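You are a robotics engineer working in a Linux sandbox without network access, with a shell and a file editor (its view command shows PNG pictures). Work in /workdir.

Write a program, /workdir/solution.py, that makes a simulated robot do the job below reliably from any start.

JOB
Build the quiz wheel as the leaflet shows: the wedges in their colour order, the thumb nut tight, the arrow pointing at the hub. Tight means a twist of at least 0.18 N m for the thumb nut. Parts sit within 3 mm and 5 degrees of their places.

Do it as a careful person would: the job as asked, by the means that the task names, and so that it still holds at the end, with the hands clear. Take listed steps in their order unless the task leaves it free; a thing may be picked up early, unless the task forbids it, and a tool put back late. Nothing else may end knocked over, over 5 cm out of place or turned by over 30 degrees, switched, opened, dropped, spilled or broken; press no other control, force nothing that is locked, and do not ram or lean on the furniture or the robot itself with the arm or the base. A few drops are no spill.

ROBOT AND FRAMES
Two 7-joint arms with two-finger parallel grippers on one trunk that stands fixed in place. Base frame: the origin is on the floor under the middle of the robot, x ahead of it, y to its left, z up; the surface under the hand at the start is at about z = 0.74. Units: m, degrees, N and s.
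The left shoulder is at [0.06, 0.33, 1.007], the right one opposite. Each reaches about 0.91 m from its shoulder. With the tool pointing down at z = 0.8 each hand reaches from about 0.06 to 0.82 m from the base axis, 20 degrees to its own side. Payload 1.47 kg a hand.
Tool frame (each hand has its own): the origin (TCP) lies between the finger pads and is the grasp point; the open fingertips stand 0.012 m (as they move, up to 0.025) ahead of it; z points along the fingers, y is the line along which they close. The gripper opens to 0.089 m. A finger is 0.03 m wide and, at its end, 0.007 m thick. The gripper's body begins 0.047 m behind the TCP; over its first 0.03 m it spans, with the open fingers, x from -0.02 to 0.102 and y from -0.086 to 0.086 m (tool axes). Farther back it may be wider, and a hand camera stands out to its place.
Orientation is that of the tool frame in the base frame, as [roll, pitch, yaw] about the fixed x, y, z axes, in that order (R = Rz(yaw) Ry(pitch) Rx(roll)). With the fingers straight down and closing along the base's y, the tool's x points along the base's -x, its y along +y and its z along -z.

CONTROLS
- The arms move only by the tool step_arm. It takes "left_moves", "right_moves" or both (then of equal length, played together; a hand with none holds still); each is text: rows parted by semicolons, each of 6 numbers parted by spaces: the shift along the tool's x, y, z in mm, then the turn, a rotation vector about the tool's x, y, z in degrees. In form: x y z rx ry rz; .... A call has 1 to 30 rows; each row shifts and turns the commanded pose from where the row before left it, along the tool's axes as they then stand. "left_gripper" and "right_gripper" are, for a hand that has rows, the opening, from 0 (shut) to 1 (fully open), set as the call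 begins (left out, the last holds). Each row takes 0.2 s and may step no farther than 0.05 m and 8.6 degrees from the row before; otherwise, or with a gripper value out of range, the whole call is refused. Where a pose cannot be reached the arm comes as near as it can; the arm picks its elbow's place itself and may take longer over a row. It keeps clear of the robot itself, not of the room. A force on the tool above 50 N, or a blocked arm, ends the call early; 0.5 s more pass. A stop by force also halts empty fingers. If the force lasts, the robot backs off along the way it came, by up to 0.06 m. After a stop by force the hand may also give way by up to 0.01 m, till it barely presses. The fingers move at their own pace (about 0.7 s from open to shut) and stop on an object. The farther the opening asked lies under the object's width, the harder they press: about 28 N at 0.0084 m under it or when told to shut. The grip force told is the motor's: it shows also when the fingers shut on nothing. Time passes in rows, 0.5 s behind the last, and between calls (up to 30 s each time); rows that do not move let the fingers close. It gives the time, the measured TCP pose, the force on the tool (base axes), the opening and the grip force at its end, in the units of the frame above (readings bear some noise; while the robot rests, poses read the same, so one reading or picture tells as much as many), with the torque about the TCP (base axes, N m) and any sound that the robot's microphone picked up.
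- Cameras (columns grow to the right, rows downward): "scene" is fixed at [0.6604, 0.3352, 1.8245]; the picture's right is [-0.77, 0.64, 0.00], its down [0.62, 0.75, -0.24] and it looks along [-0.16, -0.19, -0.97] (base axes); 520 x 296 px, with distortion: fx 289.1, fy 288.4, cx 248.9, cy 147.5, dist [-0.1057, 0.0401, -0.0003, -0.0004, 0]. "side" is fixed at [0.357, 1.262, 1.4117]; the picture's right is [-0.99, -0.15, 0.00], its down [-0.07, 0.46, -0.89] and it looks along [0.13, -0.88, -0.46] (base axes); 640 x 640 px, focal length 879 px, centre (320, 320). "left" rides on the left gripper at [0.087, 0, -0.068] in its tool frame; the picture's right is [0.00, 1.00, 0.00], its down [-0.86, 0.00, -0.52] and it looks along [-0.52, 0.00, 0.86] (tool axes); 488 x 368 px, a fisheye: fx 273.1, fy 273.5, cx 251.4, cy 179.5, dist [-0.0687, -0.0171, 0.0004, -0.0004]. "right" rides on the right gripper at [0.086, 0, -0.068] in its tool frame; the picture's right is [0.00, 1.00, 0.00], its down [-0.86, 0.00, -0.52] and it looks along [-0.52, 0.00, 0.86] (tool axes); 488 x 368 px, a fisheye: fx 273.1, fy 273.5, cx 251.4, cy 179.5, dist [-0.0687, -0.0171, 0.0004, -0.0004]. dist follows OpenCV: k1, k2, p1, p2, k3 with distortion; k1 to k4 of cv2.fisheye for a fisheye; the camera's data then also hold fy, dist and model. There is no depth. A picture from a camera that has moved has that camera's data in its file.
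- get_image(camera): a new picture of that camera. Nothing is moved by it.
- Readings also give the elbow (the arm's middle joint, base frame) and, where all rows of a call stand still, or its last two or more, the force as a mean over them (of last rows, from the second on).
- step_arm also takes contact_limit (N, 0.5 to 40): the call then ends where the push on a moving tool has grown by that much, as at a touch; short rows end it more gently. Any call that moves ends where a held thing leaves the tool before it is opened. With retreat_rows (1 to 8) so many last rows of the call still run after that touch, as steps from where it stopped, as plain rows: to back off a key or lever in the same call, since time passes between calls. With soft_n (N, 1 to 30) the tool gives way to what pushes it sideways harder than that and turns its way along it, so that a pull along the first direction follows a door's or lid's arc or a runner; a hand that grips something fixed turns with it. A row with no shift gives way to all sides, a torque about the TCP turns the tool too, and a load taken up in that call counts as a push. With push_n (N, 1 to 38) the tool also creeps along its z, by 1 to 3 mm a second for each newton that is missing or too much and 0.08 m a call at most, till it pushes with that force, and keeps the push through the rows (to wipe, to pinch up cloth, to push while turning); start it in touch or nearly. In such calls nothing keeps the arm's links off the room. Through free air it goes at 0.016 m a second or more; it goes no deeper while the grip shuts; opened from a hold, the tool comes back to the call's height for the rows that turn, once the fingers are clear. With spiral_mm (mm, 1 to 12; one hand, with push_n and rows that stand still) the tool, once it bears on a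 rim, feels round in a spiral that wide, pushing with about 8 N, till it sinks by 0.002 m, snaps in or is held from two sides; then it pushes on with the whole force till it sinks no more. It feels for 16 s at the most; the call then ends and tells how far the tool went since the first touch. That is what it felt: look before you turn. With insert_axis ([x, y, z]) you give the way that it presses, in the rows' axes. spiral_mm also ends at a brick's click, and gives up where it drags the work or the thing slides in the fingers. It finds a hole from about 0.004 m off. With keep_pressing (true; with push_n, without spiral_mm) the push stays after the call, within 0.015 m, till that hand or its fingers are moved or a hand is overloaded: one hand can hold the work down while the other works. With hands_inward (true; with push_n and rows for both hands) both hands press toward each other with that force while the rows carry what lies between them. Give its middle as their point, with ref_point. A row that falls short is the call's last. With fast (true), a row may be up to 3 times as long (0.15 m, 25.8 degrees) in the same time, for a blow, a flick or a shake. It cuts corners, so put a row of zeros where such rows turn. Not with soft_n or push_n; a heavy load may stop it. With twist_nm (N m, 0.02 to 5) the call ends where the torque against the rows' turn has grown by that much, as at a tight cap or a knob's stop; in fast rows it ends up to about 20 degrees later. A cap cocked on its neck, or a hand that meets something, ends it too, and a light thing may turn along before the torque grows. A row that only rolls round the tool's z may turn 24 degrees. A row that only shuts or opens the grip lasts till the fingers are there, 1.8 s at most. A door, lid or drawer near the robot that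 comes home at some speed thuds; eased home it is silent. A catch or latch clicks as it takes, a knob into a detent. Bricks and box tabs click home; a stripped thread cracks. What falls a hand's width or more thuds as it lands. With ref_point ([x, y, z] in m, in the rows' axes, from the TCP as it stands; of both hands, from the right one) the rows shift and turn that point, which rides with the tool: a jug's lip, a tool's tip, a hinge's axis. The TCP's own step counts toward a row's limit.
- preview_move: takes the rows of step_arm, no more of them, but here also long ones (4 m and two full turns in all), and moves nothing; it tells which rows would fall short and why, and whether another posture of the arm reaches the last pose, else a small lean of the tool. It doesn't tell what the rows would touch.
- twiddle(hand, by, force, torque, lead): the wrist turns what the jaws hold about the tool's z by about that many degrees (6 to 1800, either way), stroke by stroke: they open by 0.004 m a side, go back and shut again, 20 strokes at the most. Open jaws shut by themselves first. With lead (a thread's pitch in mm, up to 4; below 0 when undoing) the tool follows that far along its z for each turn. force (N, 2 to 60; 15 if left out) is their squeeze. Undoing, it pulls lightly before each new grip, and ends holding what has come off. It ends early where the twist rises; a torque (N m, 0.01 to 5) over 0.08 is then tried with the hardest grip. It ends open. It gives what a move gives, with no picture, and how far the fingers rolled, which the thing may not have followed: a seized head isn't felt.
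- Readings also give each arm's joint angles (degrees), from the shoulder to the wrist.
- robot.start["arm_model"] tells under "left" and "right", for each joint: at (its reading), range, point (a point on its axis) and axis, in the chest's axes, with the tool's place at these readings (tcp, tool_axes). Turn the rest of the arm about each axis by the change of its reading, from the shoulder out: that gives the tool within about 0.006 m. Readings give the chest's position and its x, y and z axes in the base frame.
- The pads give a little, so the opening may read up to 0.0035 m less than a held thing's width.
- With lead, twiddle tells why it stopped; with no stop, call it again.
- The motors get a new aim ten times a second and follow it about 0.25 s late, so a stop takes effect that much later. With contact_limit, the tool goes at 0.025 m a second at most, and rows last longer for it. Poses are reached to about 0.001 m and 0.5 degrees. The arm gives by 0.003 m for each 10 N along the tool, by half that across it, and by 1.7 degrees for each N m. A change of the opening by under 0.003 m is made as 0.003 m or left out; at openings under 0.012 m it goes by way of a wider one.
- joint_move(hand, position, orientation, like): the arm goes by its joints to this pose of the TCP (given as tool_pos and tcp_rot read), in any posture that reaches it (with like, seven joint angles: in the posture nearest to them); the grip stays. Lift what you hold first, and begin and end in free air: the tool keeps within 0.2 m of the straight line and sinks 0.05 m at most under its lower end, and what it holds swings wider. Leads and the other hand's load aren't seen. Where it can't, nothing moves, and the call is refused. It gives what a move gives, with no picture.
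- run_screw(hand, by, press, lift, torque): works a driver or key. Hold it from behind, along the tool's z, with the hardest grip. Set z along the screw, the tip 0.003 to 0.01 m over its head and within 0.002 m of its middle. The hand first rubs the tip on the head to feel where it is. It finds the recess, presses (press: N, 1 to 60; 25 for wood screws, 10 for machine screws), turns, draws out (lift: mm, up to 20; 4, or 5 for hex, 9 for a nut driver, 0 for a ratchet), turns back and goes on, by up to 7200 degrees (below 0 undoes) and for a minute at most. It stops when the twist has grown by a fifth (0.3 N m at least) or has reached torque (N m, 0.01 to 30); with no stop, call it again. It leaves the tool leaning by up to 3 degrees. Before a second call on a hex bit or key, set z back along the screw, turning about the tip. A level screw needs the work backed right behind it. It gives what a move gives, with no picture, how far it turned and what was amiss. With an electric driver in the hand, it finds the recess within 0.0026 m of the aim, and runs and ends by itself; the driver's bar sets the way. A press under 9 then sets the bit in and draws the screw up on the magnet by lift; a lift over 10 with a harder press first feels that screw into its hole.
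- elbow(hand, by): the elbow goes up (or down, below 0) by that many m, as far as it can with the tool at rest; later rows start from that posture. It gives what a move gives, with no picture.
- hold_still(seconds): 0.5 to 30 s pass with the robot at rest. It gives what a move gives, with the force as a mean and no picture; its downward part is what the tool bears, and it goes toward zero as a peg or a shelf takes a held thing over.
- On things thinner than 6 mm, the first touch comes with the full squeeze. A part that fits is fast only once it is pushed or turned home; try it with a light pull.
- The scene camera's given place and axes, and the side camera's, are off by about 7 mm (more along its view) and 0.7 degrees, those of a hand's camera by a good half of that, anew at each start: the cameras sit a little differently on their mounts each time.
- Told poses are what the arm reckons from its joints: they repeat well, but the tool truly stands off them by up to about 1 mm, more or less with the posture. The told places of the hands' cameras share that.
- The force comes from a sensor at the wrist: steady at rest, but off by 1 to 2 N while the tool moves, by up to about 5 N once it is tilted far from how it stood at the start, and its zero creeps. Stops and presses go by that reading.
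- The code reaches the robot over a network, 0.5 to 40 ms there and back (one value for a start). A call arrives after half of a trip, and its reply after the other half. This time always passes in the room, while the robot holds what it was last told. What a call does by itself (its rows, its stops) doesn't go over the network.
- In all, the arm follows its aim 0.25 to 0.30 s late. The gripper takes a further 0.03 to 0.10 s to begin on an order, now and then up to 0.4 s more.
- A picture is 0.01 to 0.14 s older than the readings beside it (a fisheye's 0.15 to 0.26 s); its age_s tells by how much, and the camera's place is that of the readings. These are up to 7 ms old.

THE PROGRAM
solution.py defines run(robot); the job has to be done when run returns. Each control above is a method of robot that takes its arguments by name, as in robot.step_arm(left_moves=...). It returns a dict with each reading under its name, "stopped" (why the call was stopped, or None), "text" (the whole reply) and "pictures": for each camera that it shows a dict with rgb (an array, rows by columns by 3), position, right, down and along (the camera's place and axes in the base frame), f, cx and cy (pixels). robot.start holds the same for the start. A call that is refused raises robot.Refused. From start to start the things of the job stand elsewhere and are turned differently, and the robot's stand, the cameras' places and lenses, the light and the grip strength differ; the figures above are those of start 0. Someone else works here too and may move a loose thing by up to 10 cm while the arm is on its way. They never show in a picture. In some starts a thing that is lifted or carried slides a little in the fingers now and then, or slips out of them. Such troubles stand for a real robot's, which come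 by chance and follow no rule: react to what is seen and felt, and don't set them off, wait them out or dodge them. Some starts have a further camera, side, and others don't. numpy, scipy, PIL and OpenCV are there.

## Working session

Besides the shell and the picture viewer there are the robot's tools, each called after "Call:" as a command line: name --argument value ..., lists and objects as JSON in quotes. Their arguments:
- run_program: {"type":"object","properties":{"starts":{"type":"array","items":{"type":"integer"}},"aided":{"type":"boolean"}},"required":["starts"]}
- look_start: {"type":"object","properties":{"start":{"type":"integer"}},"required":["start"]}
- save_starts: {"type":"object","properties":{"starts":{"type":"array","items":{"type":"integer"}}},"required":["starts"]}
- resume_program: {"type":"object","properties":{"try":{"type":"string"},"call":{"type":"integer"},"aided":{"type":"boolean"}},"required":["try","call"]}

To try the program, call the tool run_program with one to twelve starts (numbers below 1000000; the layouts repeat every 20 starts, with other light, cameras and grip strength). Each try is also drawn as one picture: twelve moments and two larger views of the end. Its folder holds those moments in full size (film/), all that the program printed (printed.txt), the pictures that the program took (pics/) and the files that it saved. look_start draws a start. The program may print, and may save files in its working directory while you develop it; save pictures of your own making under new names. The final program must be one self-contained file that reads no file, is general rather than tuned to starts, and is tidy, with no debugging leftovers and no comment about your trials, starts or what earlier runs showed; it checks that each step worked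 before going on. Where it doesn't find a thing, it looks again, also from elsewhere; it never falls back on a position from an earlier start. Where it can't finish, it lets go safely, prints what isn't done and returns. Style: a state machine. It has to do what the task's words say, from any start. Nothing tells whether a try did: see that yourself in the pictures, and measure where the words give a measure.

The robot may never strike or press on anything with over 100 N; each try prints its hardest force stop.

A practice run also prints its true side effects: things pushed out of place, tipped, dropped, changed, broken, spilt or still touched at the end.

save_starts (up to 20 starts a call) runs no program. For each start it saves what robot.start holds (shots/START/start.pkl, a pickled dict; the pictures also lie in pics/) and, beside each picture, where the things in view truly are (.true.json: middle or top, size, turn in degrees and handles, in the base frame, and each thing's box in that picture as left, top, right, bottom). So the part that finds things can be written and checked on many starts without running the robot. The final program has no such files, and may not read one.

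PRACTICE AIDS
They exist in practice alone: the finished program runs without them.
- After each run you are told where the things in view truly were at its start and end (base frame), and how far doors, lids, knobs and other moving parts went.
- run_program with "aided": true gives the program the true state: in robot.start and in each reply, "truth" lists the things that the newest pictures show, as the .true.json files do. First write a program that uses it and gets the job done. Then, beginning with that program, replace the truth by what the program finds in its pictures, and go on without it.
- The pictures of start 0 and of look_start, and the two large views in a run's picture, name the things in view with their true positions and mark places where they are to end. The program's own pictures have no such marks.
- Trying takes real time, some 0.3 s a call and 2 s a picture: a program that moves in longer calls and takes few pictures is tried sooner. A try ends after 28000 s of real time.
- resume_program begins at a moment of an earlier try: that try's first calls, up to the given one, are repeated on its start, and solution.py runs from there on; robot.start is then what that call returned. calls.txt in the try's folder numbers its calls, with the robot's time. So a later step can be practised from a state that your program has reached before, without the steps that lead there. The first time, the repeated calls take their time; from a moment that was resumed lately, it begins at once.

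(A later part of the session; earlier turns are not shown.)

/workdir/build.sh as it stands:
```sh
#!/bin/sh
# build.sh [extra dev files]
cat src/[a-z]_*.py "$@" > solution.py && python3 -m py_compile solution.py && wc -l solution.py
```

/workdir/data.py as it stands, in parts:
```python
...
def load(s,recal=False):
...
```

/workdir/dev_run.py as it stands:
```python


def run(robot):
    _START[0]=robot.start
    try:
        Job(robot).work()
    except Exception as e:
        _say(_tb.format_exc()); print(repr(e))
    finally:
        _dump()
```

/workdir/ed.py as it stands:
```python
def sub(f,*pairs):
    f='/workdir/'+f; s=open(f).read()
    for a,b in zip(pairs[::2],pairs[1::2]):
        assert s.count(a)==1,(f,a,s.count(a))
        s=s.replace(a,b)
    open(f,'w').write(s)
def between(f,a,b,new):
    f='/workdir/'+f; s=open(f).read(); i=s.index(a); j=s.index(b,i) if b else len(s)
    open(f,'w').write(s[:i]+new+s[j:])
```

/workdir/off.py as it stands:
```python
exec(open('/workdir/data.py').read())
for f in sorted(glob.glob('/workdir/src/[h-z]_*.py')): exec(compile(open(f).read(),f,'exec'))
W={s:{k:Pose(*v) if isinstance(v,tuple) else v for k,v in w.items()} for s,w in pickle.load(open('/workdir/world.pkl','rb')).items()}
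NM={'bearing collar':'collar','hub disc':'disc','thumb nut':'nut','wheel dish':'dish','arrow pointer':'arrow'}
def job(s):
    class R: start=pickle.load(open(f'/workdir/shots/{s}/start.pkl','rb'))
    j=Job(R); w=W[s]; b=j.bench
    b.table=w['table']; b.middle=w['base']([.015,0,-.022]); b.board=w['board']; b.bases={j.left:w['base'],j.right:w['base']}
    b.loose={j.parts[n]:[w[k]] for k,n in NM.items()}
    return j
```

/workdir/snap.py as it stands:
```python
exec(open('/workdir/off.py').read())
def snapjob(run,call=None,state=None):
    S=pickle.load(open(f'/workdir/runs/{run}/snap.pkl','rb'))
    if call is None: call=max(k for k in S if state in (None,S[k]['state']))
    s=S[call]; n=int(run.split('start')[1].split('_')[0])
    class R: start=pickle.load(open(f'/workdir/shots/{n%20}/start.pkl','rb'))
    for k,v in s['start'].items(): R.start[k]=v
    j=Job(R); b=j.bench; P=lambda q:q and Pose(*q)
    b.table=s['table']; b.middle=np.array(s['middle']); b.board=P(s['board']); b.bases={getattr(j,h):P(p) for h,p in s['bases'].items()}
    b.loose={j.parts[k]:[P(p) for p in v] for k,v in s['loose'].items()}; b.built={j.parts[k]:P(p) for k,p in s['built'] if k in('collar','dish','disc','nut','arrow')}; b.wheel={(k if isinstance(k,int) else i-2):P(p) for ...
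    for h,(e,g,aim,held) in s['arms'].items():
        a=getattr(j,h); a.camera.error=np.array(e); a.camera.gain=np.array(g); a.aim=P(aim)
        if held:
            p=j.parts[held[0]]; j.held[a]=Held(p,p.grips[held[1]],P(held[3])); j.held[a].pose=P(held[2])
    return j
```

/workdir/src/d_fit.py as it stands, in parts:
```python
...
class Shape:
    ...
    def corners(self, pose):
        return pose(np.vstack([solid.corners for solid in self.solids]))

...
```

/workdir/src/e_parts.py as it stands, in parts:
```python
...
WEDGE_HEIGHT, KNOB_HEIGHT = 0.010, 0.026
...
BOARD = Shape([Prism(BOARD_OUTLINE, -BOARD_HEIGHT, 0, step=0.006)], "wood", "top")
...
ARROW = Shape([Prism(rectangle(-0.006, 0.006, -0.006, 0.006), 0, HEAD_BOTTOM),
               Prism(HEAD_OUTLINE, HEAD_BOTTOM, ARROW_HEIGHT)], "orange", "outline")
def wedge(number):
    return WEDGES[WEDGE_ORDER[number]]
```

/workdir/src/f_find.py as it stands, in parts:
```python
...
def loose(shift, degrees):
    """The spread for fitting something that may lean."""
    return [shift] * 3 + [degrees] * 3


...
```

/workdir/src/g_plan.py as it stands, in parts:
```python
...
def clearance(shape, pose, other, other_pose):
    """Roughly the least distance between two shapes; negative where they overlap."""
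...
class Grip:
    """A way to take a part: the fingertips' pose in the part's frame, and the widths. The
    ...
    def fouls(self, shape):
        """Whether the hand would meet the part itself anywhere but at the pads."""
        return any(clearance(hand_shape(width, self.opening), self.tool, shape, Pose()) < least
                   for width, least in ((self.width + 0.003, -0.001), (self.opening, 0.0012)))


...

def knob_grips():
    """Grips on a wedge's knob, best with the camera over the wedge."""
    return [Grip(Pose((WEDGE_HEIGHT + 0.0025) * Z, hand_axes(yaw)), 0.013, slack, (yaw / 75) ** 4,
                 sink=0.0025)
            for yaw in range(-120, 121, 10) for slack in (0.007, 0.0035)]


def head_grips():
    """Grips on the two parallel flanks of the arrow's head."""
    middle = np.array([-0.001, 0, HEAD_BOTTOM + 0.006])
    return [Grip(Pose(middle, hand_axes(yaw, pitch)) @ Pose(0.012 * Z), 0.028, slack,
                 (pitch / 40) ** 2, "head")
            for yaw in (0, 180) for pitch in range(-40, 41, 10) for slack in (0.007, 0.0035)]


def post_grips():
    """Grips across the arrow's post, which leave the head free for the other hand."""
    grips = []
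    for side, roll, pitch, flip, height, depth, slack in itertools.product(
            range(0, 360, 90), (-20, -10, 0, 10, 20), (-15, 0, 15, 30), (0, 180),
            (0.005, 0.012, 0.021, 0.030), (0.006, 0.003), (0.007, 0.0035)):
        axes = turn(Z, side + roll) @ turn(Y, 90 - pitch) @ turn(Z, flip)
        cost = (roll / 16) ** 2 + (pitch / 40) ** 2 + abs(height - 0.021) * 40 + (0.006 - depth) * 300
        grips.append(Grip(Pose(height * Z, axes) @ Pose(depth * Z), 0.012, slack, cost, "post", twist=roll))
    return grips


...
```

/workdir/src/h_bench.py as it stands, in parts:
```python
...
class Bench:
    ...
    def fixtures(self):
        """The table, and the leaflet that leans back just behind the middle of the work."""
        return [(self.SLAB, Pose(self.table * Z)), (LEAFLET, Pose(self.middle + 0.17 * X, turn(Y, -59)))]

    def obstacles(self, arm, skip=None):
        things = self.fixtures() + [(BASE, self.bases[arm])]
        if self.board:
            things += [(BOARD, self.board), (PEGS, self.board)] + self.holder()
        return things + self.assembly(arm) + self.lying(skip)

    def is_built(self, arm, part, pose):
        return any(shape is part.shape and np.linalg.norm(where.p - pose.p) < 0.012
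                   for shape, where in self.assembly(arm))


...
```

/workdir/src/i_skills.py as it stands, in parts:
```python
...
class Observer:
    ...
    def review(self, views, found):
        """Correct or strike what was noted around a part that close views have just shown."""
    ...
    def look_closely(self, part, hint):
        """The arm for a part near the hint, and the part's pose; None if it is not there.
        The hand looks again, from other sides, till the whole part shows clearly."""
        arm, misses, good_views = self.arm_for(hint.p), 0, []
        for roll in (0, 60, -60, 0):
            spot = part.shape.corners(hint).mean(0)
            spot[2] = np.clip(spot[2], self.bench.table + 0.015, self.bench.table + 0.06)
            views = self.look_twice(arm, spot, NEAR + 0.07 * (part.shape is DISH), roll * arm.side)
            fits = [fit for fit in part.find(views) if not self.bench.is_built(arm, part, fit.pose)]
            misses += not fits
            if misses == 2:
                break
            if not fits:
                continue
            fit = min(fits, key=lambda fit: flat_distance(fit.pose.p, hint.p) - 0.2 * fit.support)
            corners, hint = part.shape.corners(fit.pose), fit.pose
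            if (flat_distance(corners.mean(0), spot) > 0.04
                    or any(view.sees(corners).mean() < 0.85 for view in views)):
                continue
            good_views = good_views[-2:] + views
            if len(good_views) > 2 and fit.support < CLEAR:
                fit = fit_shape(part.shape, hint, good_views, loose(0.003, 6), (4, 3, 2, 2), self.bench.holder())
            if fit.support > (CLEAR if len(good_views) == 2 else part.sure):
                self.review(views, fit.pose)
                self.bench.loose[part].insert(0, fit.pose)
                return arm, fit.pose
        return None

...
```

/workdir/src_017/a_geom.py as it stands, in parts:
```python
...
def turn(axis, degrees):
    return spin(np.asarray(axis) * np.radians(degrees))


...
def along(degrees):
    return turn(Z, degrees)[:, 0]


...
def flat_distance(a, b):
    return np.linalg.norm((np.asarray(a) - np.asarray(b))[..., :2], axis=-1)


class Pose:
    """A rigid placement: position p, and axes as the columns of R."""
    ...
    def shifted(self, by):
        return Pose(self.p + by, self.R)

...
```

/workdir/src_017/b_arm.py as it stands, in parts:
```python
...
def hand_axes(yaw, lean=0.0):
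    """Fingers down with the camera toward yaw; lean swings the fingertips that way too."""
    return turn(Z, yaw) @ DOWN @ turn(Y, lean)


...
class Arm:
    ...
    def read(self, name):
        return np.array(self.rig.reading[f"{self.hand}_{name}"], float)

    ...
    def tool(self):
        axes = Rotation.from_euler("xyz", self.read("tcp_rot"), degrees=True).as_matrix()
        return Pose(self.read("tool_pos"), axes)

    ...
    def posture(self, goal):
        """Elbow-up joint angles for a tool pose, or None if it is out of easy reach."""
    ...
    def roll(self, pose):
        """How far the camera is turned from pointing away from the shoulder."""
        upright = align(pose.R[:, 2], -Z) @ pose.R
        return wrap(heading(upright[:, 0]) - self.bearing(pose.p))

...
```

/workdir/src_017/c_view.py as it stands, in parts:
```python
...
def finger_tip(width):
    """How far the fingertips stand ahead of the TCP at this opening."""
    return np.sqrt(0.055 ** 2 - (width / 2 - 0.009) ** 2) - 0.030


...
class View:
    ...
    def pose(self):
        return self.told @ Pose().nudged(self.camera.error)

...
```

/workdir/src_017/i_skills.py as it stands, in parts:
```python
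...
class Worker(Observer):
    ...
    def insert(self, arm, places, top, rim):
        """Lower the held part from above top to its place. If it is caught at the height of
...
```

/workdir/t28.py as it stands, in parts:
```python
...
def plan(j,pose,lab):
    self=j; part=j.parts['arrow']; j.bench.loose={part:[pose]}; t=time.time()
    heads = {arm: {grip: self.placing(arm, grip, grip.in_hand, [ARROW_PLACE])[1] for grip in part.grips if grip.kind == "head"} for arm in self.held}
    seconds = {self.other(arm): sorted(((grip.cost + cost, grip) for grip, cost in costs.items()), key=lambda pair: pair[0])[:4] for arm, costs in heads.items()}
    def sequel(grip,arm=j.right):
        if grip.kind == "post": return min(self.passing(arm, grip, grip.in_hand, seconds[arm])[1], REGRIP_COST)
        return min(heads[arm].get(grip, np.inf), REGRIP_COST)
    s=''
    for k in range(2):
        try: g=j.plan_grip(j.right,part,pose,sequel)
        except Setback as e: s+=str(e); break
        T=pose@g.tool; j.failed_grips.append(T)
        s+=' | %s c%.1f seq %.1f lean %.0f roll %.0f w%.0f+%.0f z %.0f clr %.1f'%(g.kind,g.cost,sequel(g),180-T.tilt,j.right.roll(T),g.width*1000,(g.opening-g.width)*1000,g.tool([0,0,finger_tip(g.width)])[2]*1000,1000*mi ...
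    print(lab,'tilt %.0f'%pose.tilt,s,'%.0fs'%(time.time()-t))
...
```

View /workdir/v/a.png

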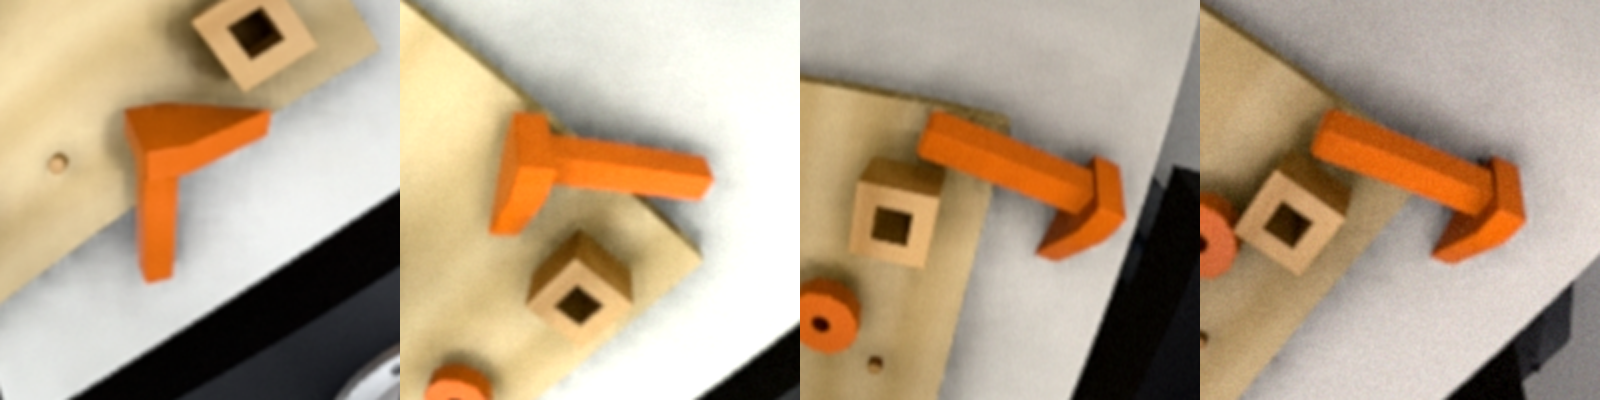

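```bash
cd /workdir; cat > t29.py <<'E'
exec(open('snap.py').read())
import collections
for s in (10,16,12):
    j=job(s); part=j.parts['arrow']; pose=W[s]['arrow pointer']; j.bench.loose={part:[pose]}; arm=j.right
    obs=j.bench.obstacles(arm,pose); why=collections.Counter(); rows=[]
    print(s,'table %.1f'%(j.bench.table*1000),'lowest %.1f'%(ARROW.corners(pose)[:,2].min()*1000),pose.p,'r %.2f'%flat_distance(pose.p,arm.shoulder))
    for g in part.grips:
        T=pose@g.tool
        if T.R[2,2]>-0.5: continue
        cl=[clearance(g.hand,T,*o) for o in obs]; f=g.fouls(ARROW); re=all(arm.posture(T.shifted(r*Z)) is not None for r in (0,.08)) if min(cl)>-.002 else None
        why[g.kind,min(cl)>.0004,f,re]+=1
        if min(cl)>-.002: rows.append((round(min(cl)*1000,1),int(np.argmin(cl)),g.kind,f,re,round(180-T.tilt),round(arm.roll(T)),g.tool([0,0,finger_tip(g.width)]).round(3).tolist()))
    print(why); [print(r) for r in sorted(rows)[::-1][:8]]
E
python3 t29.py
```

```text
10 table 739.6 lowest 737.2 [ 0.23 -0.27  0.74] r 0.18
Counter({('post', np.False_, False, None): 549, ('post', np.False_, False, False): 140, ('moving', np.False_, False, None): 115, ('post', np.True_, False, False): 43, ('moving', np.False_, True, None): 40, ('moving', np.False_, False, False): 23, ('moving', np.True_, False, False): 6, ('post', np.False_, False, True): 4, ('moving', np.False_, True, True): 4, ('moving', np.False_, True, False): 4})
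(np.float64(2.5), 3, 'post', False, False, 28, 130, [0.0, 0.003, 0.03])
(np.float64(2.5), 3, 'post', False, False, 28, -50, [0.0, 0.003, 0.03])
(np.float64(2.5), 0, 'post', False, False, 5, 121, [0.001, 0.003, 0.004])
(np.float64(2.5), 0, 'post', False, False, 5, -59, [0.001, 0.003, 0.004])
(np.float64(2.1), 3, 'post', False, False, 5, 121, [0.001, 0.003, 0.004])
(np.float64(2.1), 3, 'post', False, False, 5, -59, [0.001, 0.003, 0.004])
(np.float64(1.8), 3, 'post', False, False, 22, 126, [0.001, 0.003, 0.021])
(np.float64(1.8), 3, 'post', False, False, 22, -54, [0.001, 0.003, 0.021])
16 table 739.9 lowest 737.4 [ 0.28 -0.37  0.74] r 0.23
Counter({('post', np.False_, False, None): 726, ('moving', np.False_, False, None): 142, ('moving', np.False_, True, None): 48, ('post', np.False_, False, True): 6, ('post', np.False_, False, False): 4, ('moving', np.False_, False, False): 2})
(np.float64(-0.9), 3, 'post', False, True, 4, 34, [0.001, -0.003, 0.029])
(np.float64(-0.9), 3, 'post', False, True, 4, -146, [0.001, -0.003, 0.029])
(np.float64(-1.1), 3, 'post', False, True, 4, 34, [0.001, -0.003, 0.029])
(np.float64(-1.1), 3, 'post', False, True, 4, -146, [0.001, -0.003, 0.029])
(np.float64(-1.1), 0, 'post', False, True, 47, 52, [0.003, -0.001, 0.029])
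(np.float64(-1.1), 0, 'post', False, True, 47, -128, [0.003, -0.001, 0.029])
(np.float64(-1.3), 3, 'post', False, False, 19, 38, [0.001, -0.003, 0.005])
(np.float64(-1.3), 3, 'post', False, False, 19, -142, [0.001, -0.003, 0.005])
12 table 739.3 lowest 738.5 [ 0.28 -0.48  0.76] r 0.27
Counter({('post', np.False_, False, None): 828, ('moving', np.False_, False, None): 108, ('moving', np.False_, True, None): 38, ('post', np.False_, False, True): 16, ('post', np.False_, False, False): 16, ('moving', np.True_, False, True): 12, ('moving', np.True_, False, False): 10, ('moving', np.False_, False, False): 10, ('post', np.True_, False, False): 4, ('moving', np.False_, False, True): 4, ('moving', np.False_, True, True): 3, ('moving', np.False_, True, False): 3, ('moving', np.True_, True, True): 2, ('moving', np.True_, True, False): 2})
(np.float64(2.8), 5, 'moving', False, True, 24, -62, [0.001, 0.001, 0.037])
(np.float64(2.8), 5, 'moving', False, True, 24, -62, [0.001, 0.001, 0.037])
(np.float64(2.8), 5, 'moving', False, False, 24, 118, [0.001, 0.001, 0.037])
(np.float64(2.8), 5, 'moving', False, False, 24, 118, [0.001, 0.001, 0.037])
(np.float64(2.2), 3, 'post', False, False, 21, 25, [0.001, 0.003, 0.029])
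(np.float64(2.2), 3, 'post', False, False, 21, -155, [0.001, 0.003, 0.029])
(np.float64(2.1), 3, 'post', False, False, 21, 25, [0.001, 0.003, 0.029])
(np.float64(2.1), 3, 'post', False, False, 21, -155, [0.001, 0.003, 0.029])
```

```bash
cd /workdir; cat > t30.py <<'E'
exec(open('snap.py').read())
j=job(10); arm=j.right
print(arm.limits.tolist())
for r in (0.14,0.16,0.18,0.2,0.22,0.25):
  for lean in (-10,0,10,20):
    out=[]
    for z in (0.765,0.85,0.89):
        p=arm.shoulder*[1,1,0]+along(20)*r+z*Z
        q=arm.posture(Pose(p,turn(along(110),lean)@hand_axes(20-50)))
        out.append(None if q is None else q.round().astype(int).tolist())
    print(r,lean,out)
E
python3 t30.py; python3 - <<'E'
import pickle,json,glob
for s in range(20):
    T={}
    for f in glob.glob(f'/workdir/shots/{s}/pics/*.true.json'):
        d=json.load(open(f)); d=d if isinstance(d,list) else d.get('things',d)
        for t in d: T.setdefault(t['name'],t)
    print(s,{k.split()[0][:4]+k.split()[-1][:2]:(T[k]['centre'],T[k].get('tilt')) for k in ('arrow pointer',) if k in T})
E
```

```text
[[-175.0, 175.0], [-116.0, 118.0], [-175.0, 175.0], [-3.0, 181.0], [-175.0, 175.0], [-95.0, 178.0], [-175.0, 175.0]]
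0.14 -10 [None, None, None]
0.14 0 [None, [-22, -106, 50, 181, 50, 105, 7], [18, -83, 2, 179, 2, 84, 48]]
0.14 10 [[-21, -61, 71, 181, 64, 69, 11], [18, -61, 2, 179, 2, 73, 48], [18, -64, 2, 173, 2, 82, 48]]
0.14 20 [[18, -23, 3, 177, 2, 46, 49], [18, -44, 3, 171, 2, 73, 48], [18, -49, 2, 167, 1, 82, 48]]
0.16 -10 [None, None, [-13, -104, 31, 181, 37, 95, 17]]
0.16 0 [None, [-7, -80, 36, 181, 36, 79, 23], [18, -74, 2, 177, 2, 77, 48]]
0.16 10 [[0, -32, 32, 181, 27, 41, 34], [18, -53, 2, 176, 2, 67, 48], [18, -57, 2, 170, 2, 77, 48]]
0.16 20 [[17, -18, 3, 173, 1, 45, 49], [18, -38, 3, 168, 2, 70, 49], [18, -43, 2, 164, 1, 79, 49]]
0.18 -10 [None, None, [2, -88, 21, 181, 24, 77, 31]]
0.18 0 [[-21, -61, 74, 181, 75, 61, 8], [18, -62, 2, 180, 2, 62, 48], [18, -66, 2, 175, 2, 71, 48]]
0.18 10 [[18, -24, 3, 178, 2, 36, 49], [18, -46, 3, 172, 2, 63, 48], [18, -50, 2, 168, 2, 73, 48]]
0.18 20 [[17, -13, 3, 169, 1, 44, 49], [17, -32, 3, 165, 1, 67, 49], [17, -37, 3, 161, 1, 77, 49]]
0.2 -10 [None, [-18, -92, 53, 181, 59, 83, 11], [18, -75, 2, 180, 2, 65, 48]]
0.2 0 [[-2, -30, 38, 181, 39, 29, 27], [18, -53, 2, 177, 2, 56, 48], [18, -58, 2, 172, 2, 66, 48]]
0.2 10 [[18, -19, 3, 174, 2, 34, 49], [18, -39, 3, 169, 2, 60, 48], [18, -44, 2, 165, 2, 69, 48]]
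0.2 20 [[17, -9, 3, 166, 1, 44, 49], [17, -27, 3, 161, 1, 66, 49], [17, -32, 3, 157, 1, 75, 49]]
0.22 -10 [[-10, -33, 60, 181, 74, 25, 7], [1, -64, 30, 181, 35, 54, 28], [18, -65, 2, 177, 2, 58, 48]]
0.22 0 [[18, -21, 3, 179, 3, 22, 48], [18, -45, 3, 174, 2, 51, 48], [18, -51, 2, 169, 2, 61, 48]]
0.22 10 [[17, -14, 3, 170, 1, 34, 49], [18, -33, 3, 166, 2, 57, 49], [18, -38, 2, 162, 2, 67, 49]]
0.22 20 [[17, -6, 3, 162, 0, 44, 50], [17, -22, 3, 158, 1, 64, 49], [17, -27, 3, 154, 1, 73, 49]]
0.25 -10 [None, [18, -47, 3, 178, 3, 39, 48], [18, -53, 2, 173, 2, 50, 48]]
0.25 0 [[18, -14, 3, 173, 2, 21, 49], [18, -36, 3, 169, 2, 47, 48], [18, -41, 2, 165, 2, 56, 48]]
0.25 10 [[17, -8, 3, 165, 1, 33, 49], [17, -25, 3, 161, 1, 55, 49], [17, -31, 3, 157, 1, 64, 49]]
0.25 20 [[17, -1, 3, 156, 0, 45, 50], [17, -16, 3, 152, 1, 63, 49], [17, -21, 3, 149, 1, 72, 49]]
0 {'arropo': ([0.431, -0.375, 0.755], 99)}
1 {'arropo': ([0.312, -0.348, 0.753], 96)}
2 {'arropo': ([0.406, -0.231, 0.749], 59)}
3 {'arropo': ([0.432, -0.436, 0.791], 2)}
4 {'arropo': ([0.475, -0.431, 0.766], 29)}
5 {'arropo': ([0.282, -0.382, 0.746], 83)}
6 {'arropo': ([0.36, -0.453, 0.754], 97)}
7 {'arropo': ([0.444, -0.384, 0.791], 2)}
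8 {'arropo': ([0.491, -0.081, 0.753], 72)}
9 {'arropo': ([0.392, -0.45, 0.791], 2)}
10 {'arropo': ([0.246, -0.307, 0.753], 72)}
11 {'arropo': ([0.492, -0.389, 0.791], 2)}
12 {'arropo': ([0.253, -0.458, 0.753], 96)}
13 {'arropo': ([0.429, -0.091, 0.753], 96)}
14 {'arropo': ([0.393, -0.333, 0.791], 2)}
15 {'arropo': ([0.526, -0.146, 0.752], 90)}
16 {'arropo': ([0.308, -0.335, 0.753], 72)}
17 {'arropo': ([0.415, -0.319, 0.754], 97)}
18 {'arropo': ([0.304, -0.41, 0.751], 82)}
19 {'arropo': ([0.265, -0.474, 0.751], 82)}
```

```bash
cd /workdir; python3 - <<'E'
from ed import *
sub('src/g_plan.py',"(-15, 0, 15, 30), (0, 180),\n            (0.005, 0.012, 0.021, 0.030), (0.006, 0.003)","range(-45, 31, 15), (0, 180),\n            (0.005, 0.012, 0.021, 0.030), (0.006, 0.003, 0.0005)",
"(0.006 - depth) * 300","(0.006 - depth) * 400")
between('src/g_plan.py','def knob_grips','def head_grips','''def knob_grips():
    """Grips on a wedge's knob, best upright and with the camera over the wedge."""
    return [Grip(Pose((WEDGE_HEIGHT + 0.0025 + abs(pitch) / 4500) * Z, hand_axes(yaw, pitch)), 0.013, slack,
                 (yaw / 75) ** 4 + abs(pitch) / 3, sink=0.0025)
            for yaw in range(-120, 121, 10) for pitch in (0, -15, 15) for slack in (0.007, 0.0035)]


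''')
sub('src/h_bench.py','''    def is_built(self''','''    def grounded(self, shape, pose):
        """The pose, raised a little if it would have the part sunk in the table or the board."""
        ground = self.fixtures()[:1] + [(BOARD, self.board)] * bool(self.board)
        for rise in np.arange(0, 0.0031, 0.0005):
            if all(clearance(shape, pose.shifted(rise * Z), *thing) > -0.0005 for thing in ground):
                return pose.shifted(rise * Z)
        return pose

    def is_built(self''')
sub('src/i_skills.py','''                self.review(views, fit.pose)
                self.bench.loose[part].insert(0, fit.pose)
                return arm, fit.pose
''','''                pose = self.bench.grounded(part.shape, fit.pose)
                self.review(views, pose)
                self.bench.loose[part].insert(0, pose)
                return arm, pose
''')
sub('t28.py',"self=j; part","pose=j.bench.grounded(ARROW,pose); self=j; part")
E
python3 t28.py
```

```text
19 tilt 82  | post c2.5 seq 6.3 lean 8 roll -3 w12+7 z 5 clr 1.4 | post c2.5 seq 6.3 lean 8 roll -3 w12+7 z 5 clr 1.4 16s
0 tilt 99  | post c3.9 seq 4.0 lean 54 roll 22 w12+14 z 21 clr 2.3 | post c4.1 seq 5.3 lean 49 roll 28 w12+14 z 12 clr 2.7 19s
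1 tilt 96  | post c3.1 seq 6.4 lean 6 roll 40 w12+14 z 30 clr 1.7 | post c3.6 seq 3.9 lean 53 roll 38 w12+7 z 20 clr 1.5 22s
2 tilt 58  | post c0.9 seq 12.0 lean 2 roll -12 w12+14 z 27 clr 2.3 | head c1.0 seq 12.0 lean 18 roll -11 w28+14 z 59 clr 12.6 8s
3 tilt 1  | head c0.0 seq 0.0 lean 1 roll -75 w28+14 z 56 clr 30.0 | head c0.0 seq 0.0 lean 1 roll -75 w28+14 z 56 clr 30.0 2s
4 tilt 28  | head c0.0 seq 0.0 lean 28 roll -132 w28+14 z 56 clr 9.7 | head c0.0 seq 0.0 lean 28 roll -132 w28+14 z 56 clr 9.7 4s
5 tilt 83  | post c1.7 seq 4.9 lean 14 roll 2 w12+14 z 20 clr 1.6 | post c1.7 seq 4.9 lean 14 roll 2 w12+14 z 20 clr 1.6 34s
7 tilt 1  | head c0.0 seq 0.0 lean 1 roll -78 w28+14 z 56 clr 30.0 | head c0.0 seq 0.0 lean 1 roll -78 w28+14 z 56 clr 30.0 3s
8 tilt 71  | post c1.3 seq 4.9 lean 21 roll 46 w12+14 z 20 clr 3.0 | post c2.1 seq 4.9 lean 4 roll 40 w12+14 z 10 clr 3.5 43s
10 tilt 70  | post c4.7 seq 3.5 lean 10 roll 122 w12+7 z 4 clr 3.3 | post c4.7 seq 3.5 lean 10 roll 122 w12+7 z 4 clr 3.3 28s
11 tilt 1  | head c0.0 seq 0.0 lean 1 roll -80 w28+14 z 56 clr 30.0 | head c0.0 seq 0.0 lean 1 roll -80 w28+14 z 56 clr 30.0 3s
12 tilt 96  | post c3.1 seq 6.4 lean 7 roll 24 w12+14 z 30 clr 0.7 | post c3.1 seq 6.4 lean 7 roll 24 w12+14 z 30 clr 0.7 17s
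15 tilt 89  | post c2.8 seq 5.9 lean 9 roll 101 w12+14 z 21 clr 1.9 | post c3.0 seq 5.8 lean 19 roll 100 w12+14 z 30 clr 1.2 38s
16 tilt 71  | post c4.6 seq 4.0 lean 4 roll -145 w12+7 z 21 clr 1.0 | post c5.0 seq 3.8 lean 46 roll -121 w12+7 z 21 clr 1.2 15s
17 tilt 98  | post c3.4 seq 5.3 lean 8 roll 37 w12+14 z 5 clr 1.3 | post c3.0 seq 6.7 lean 22 roll 31 w12+14 z 5 clr 2.5 17s
```

```bash
cd /workdir; ./build.sh dev_hook.py dev_run.py; python3 -c "import solution"
```

```text
2004 solution.py
```

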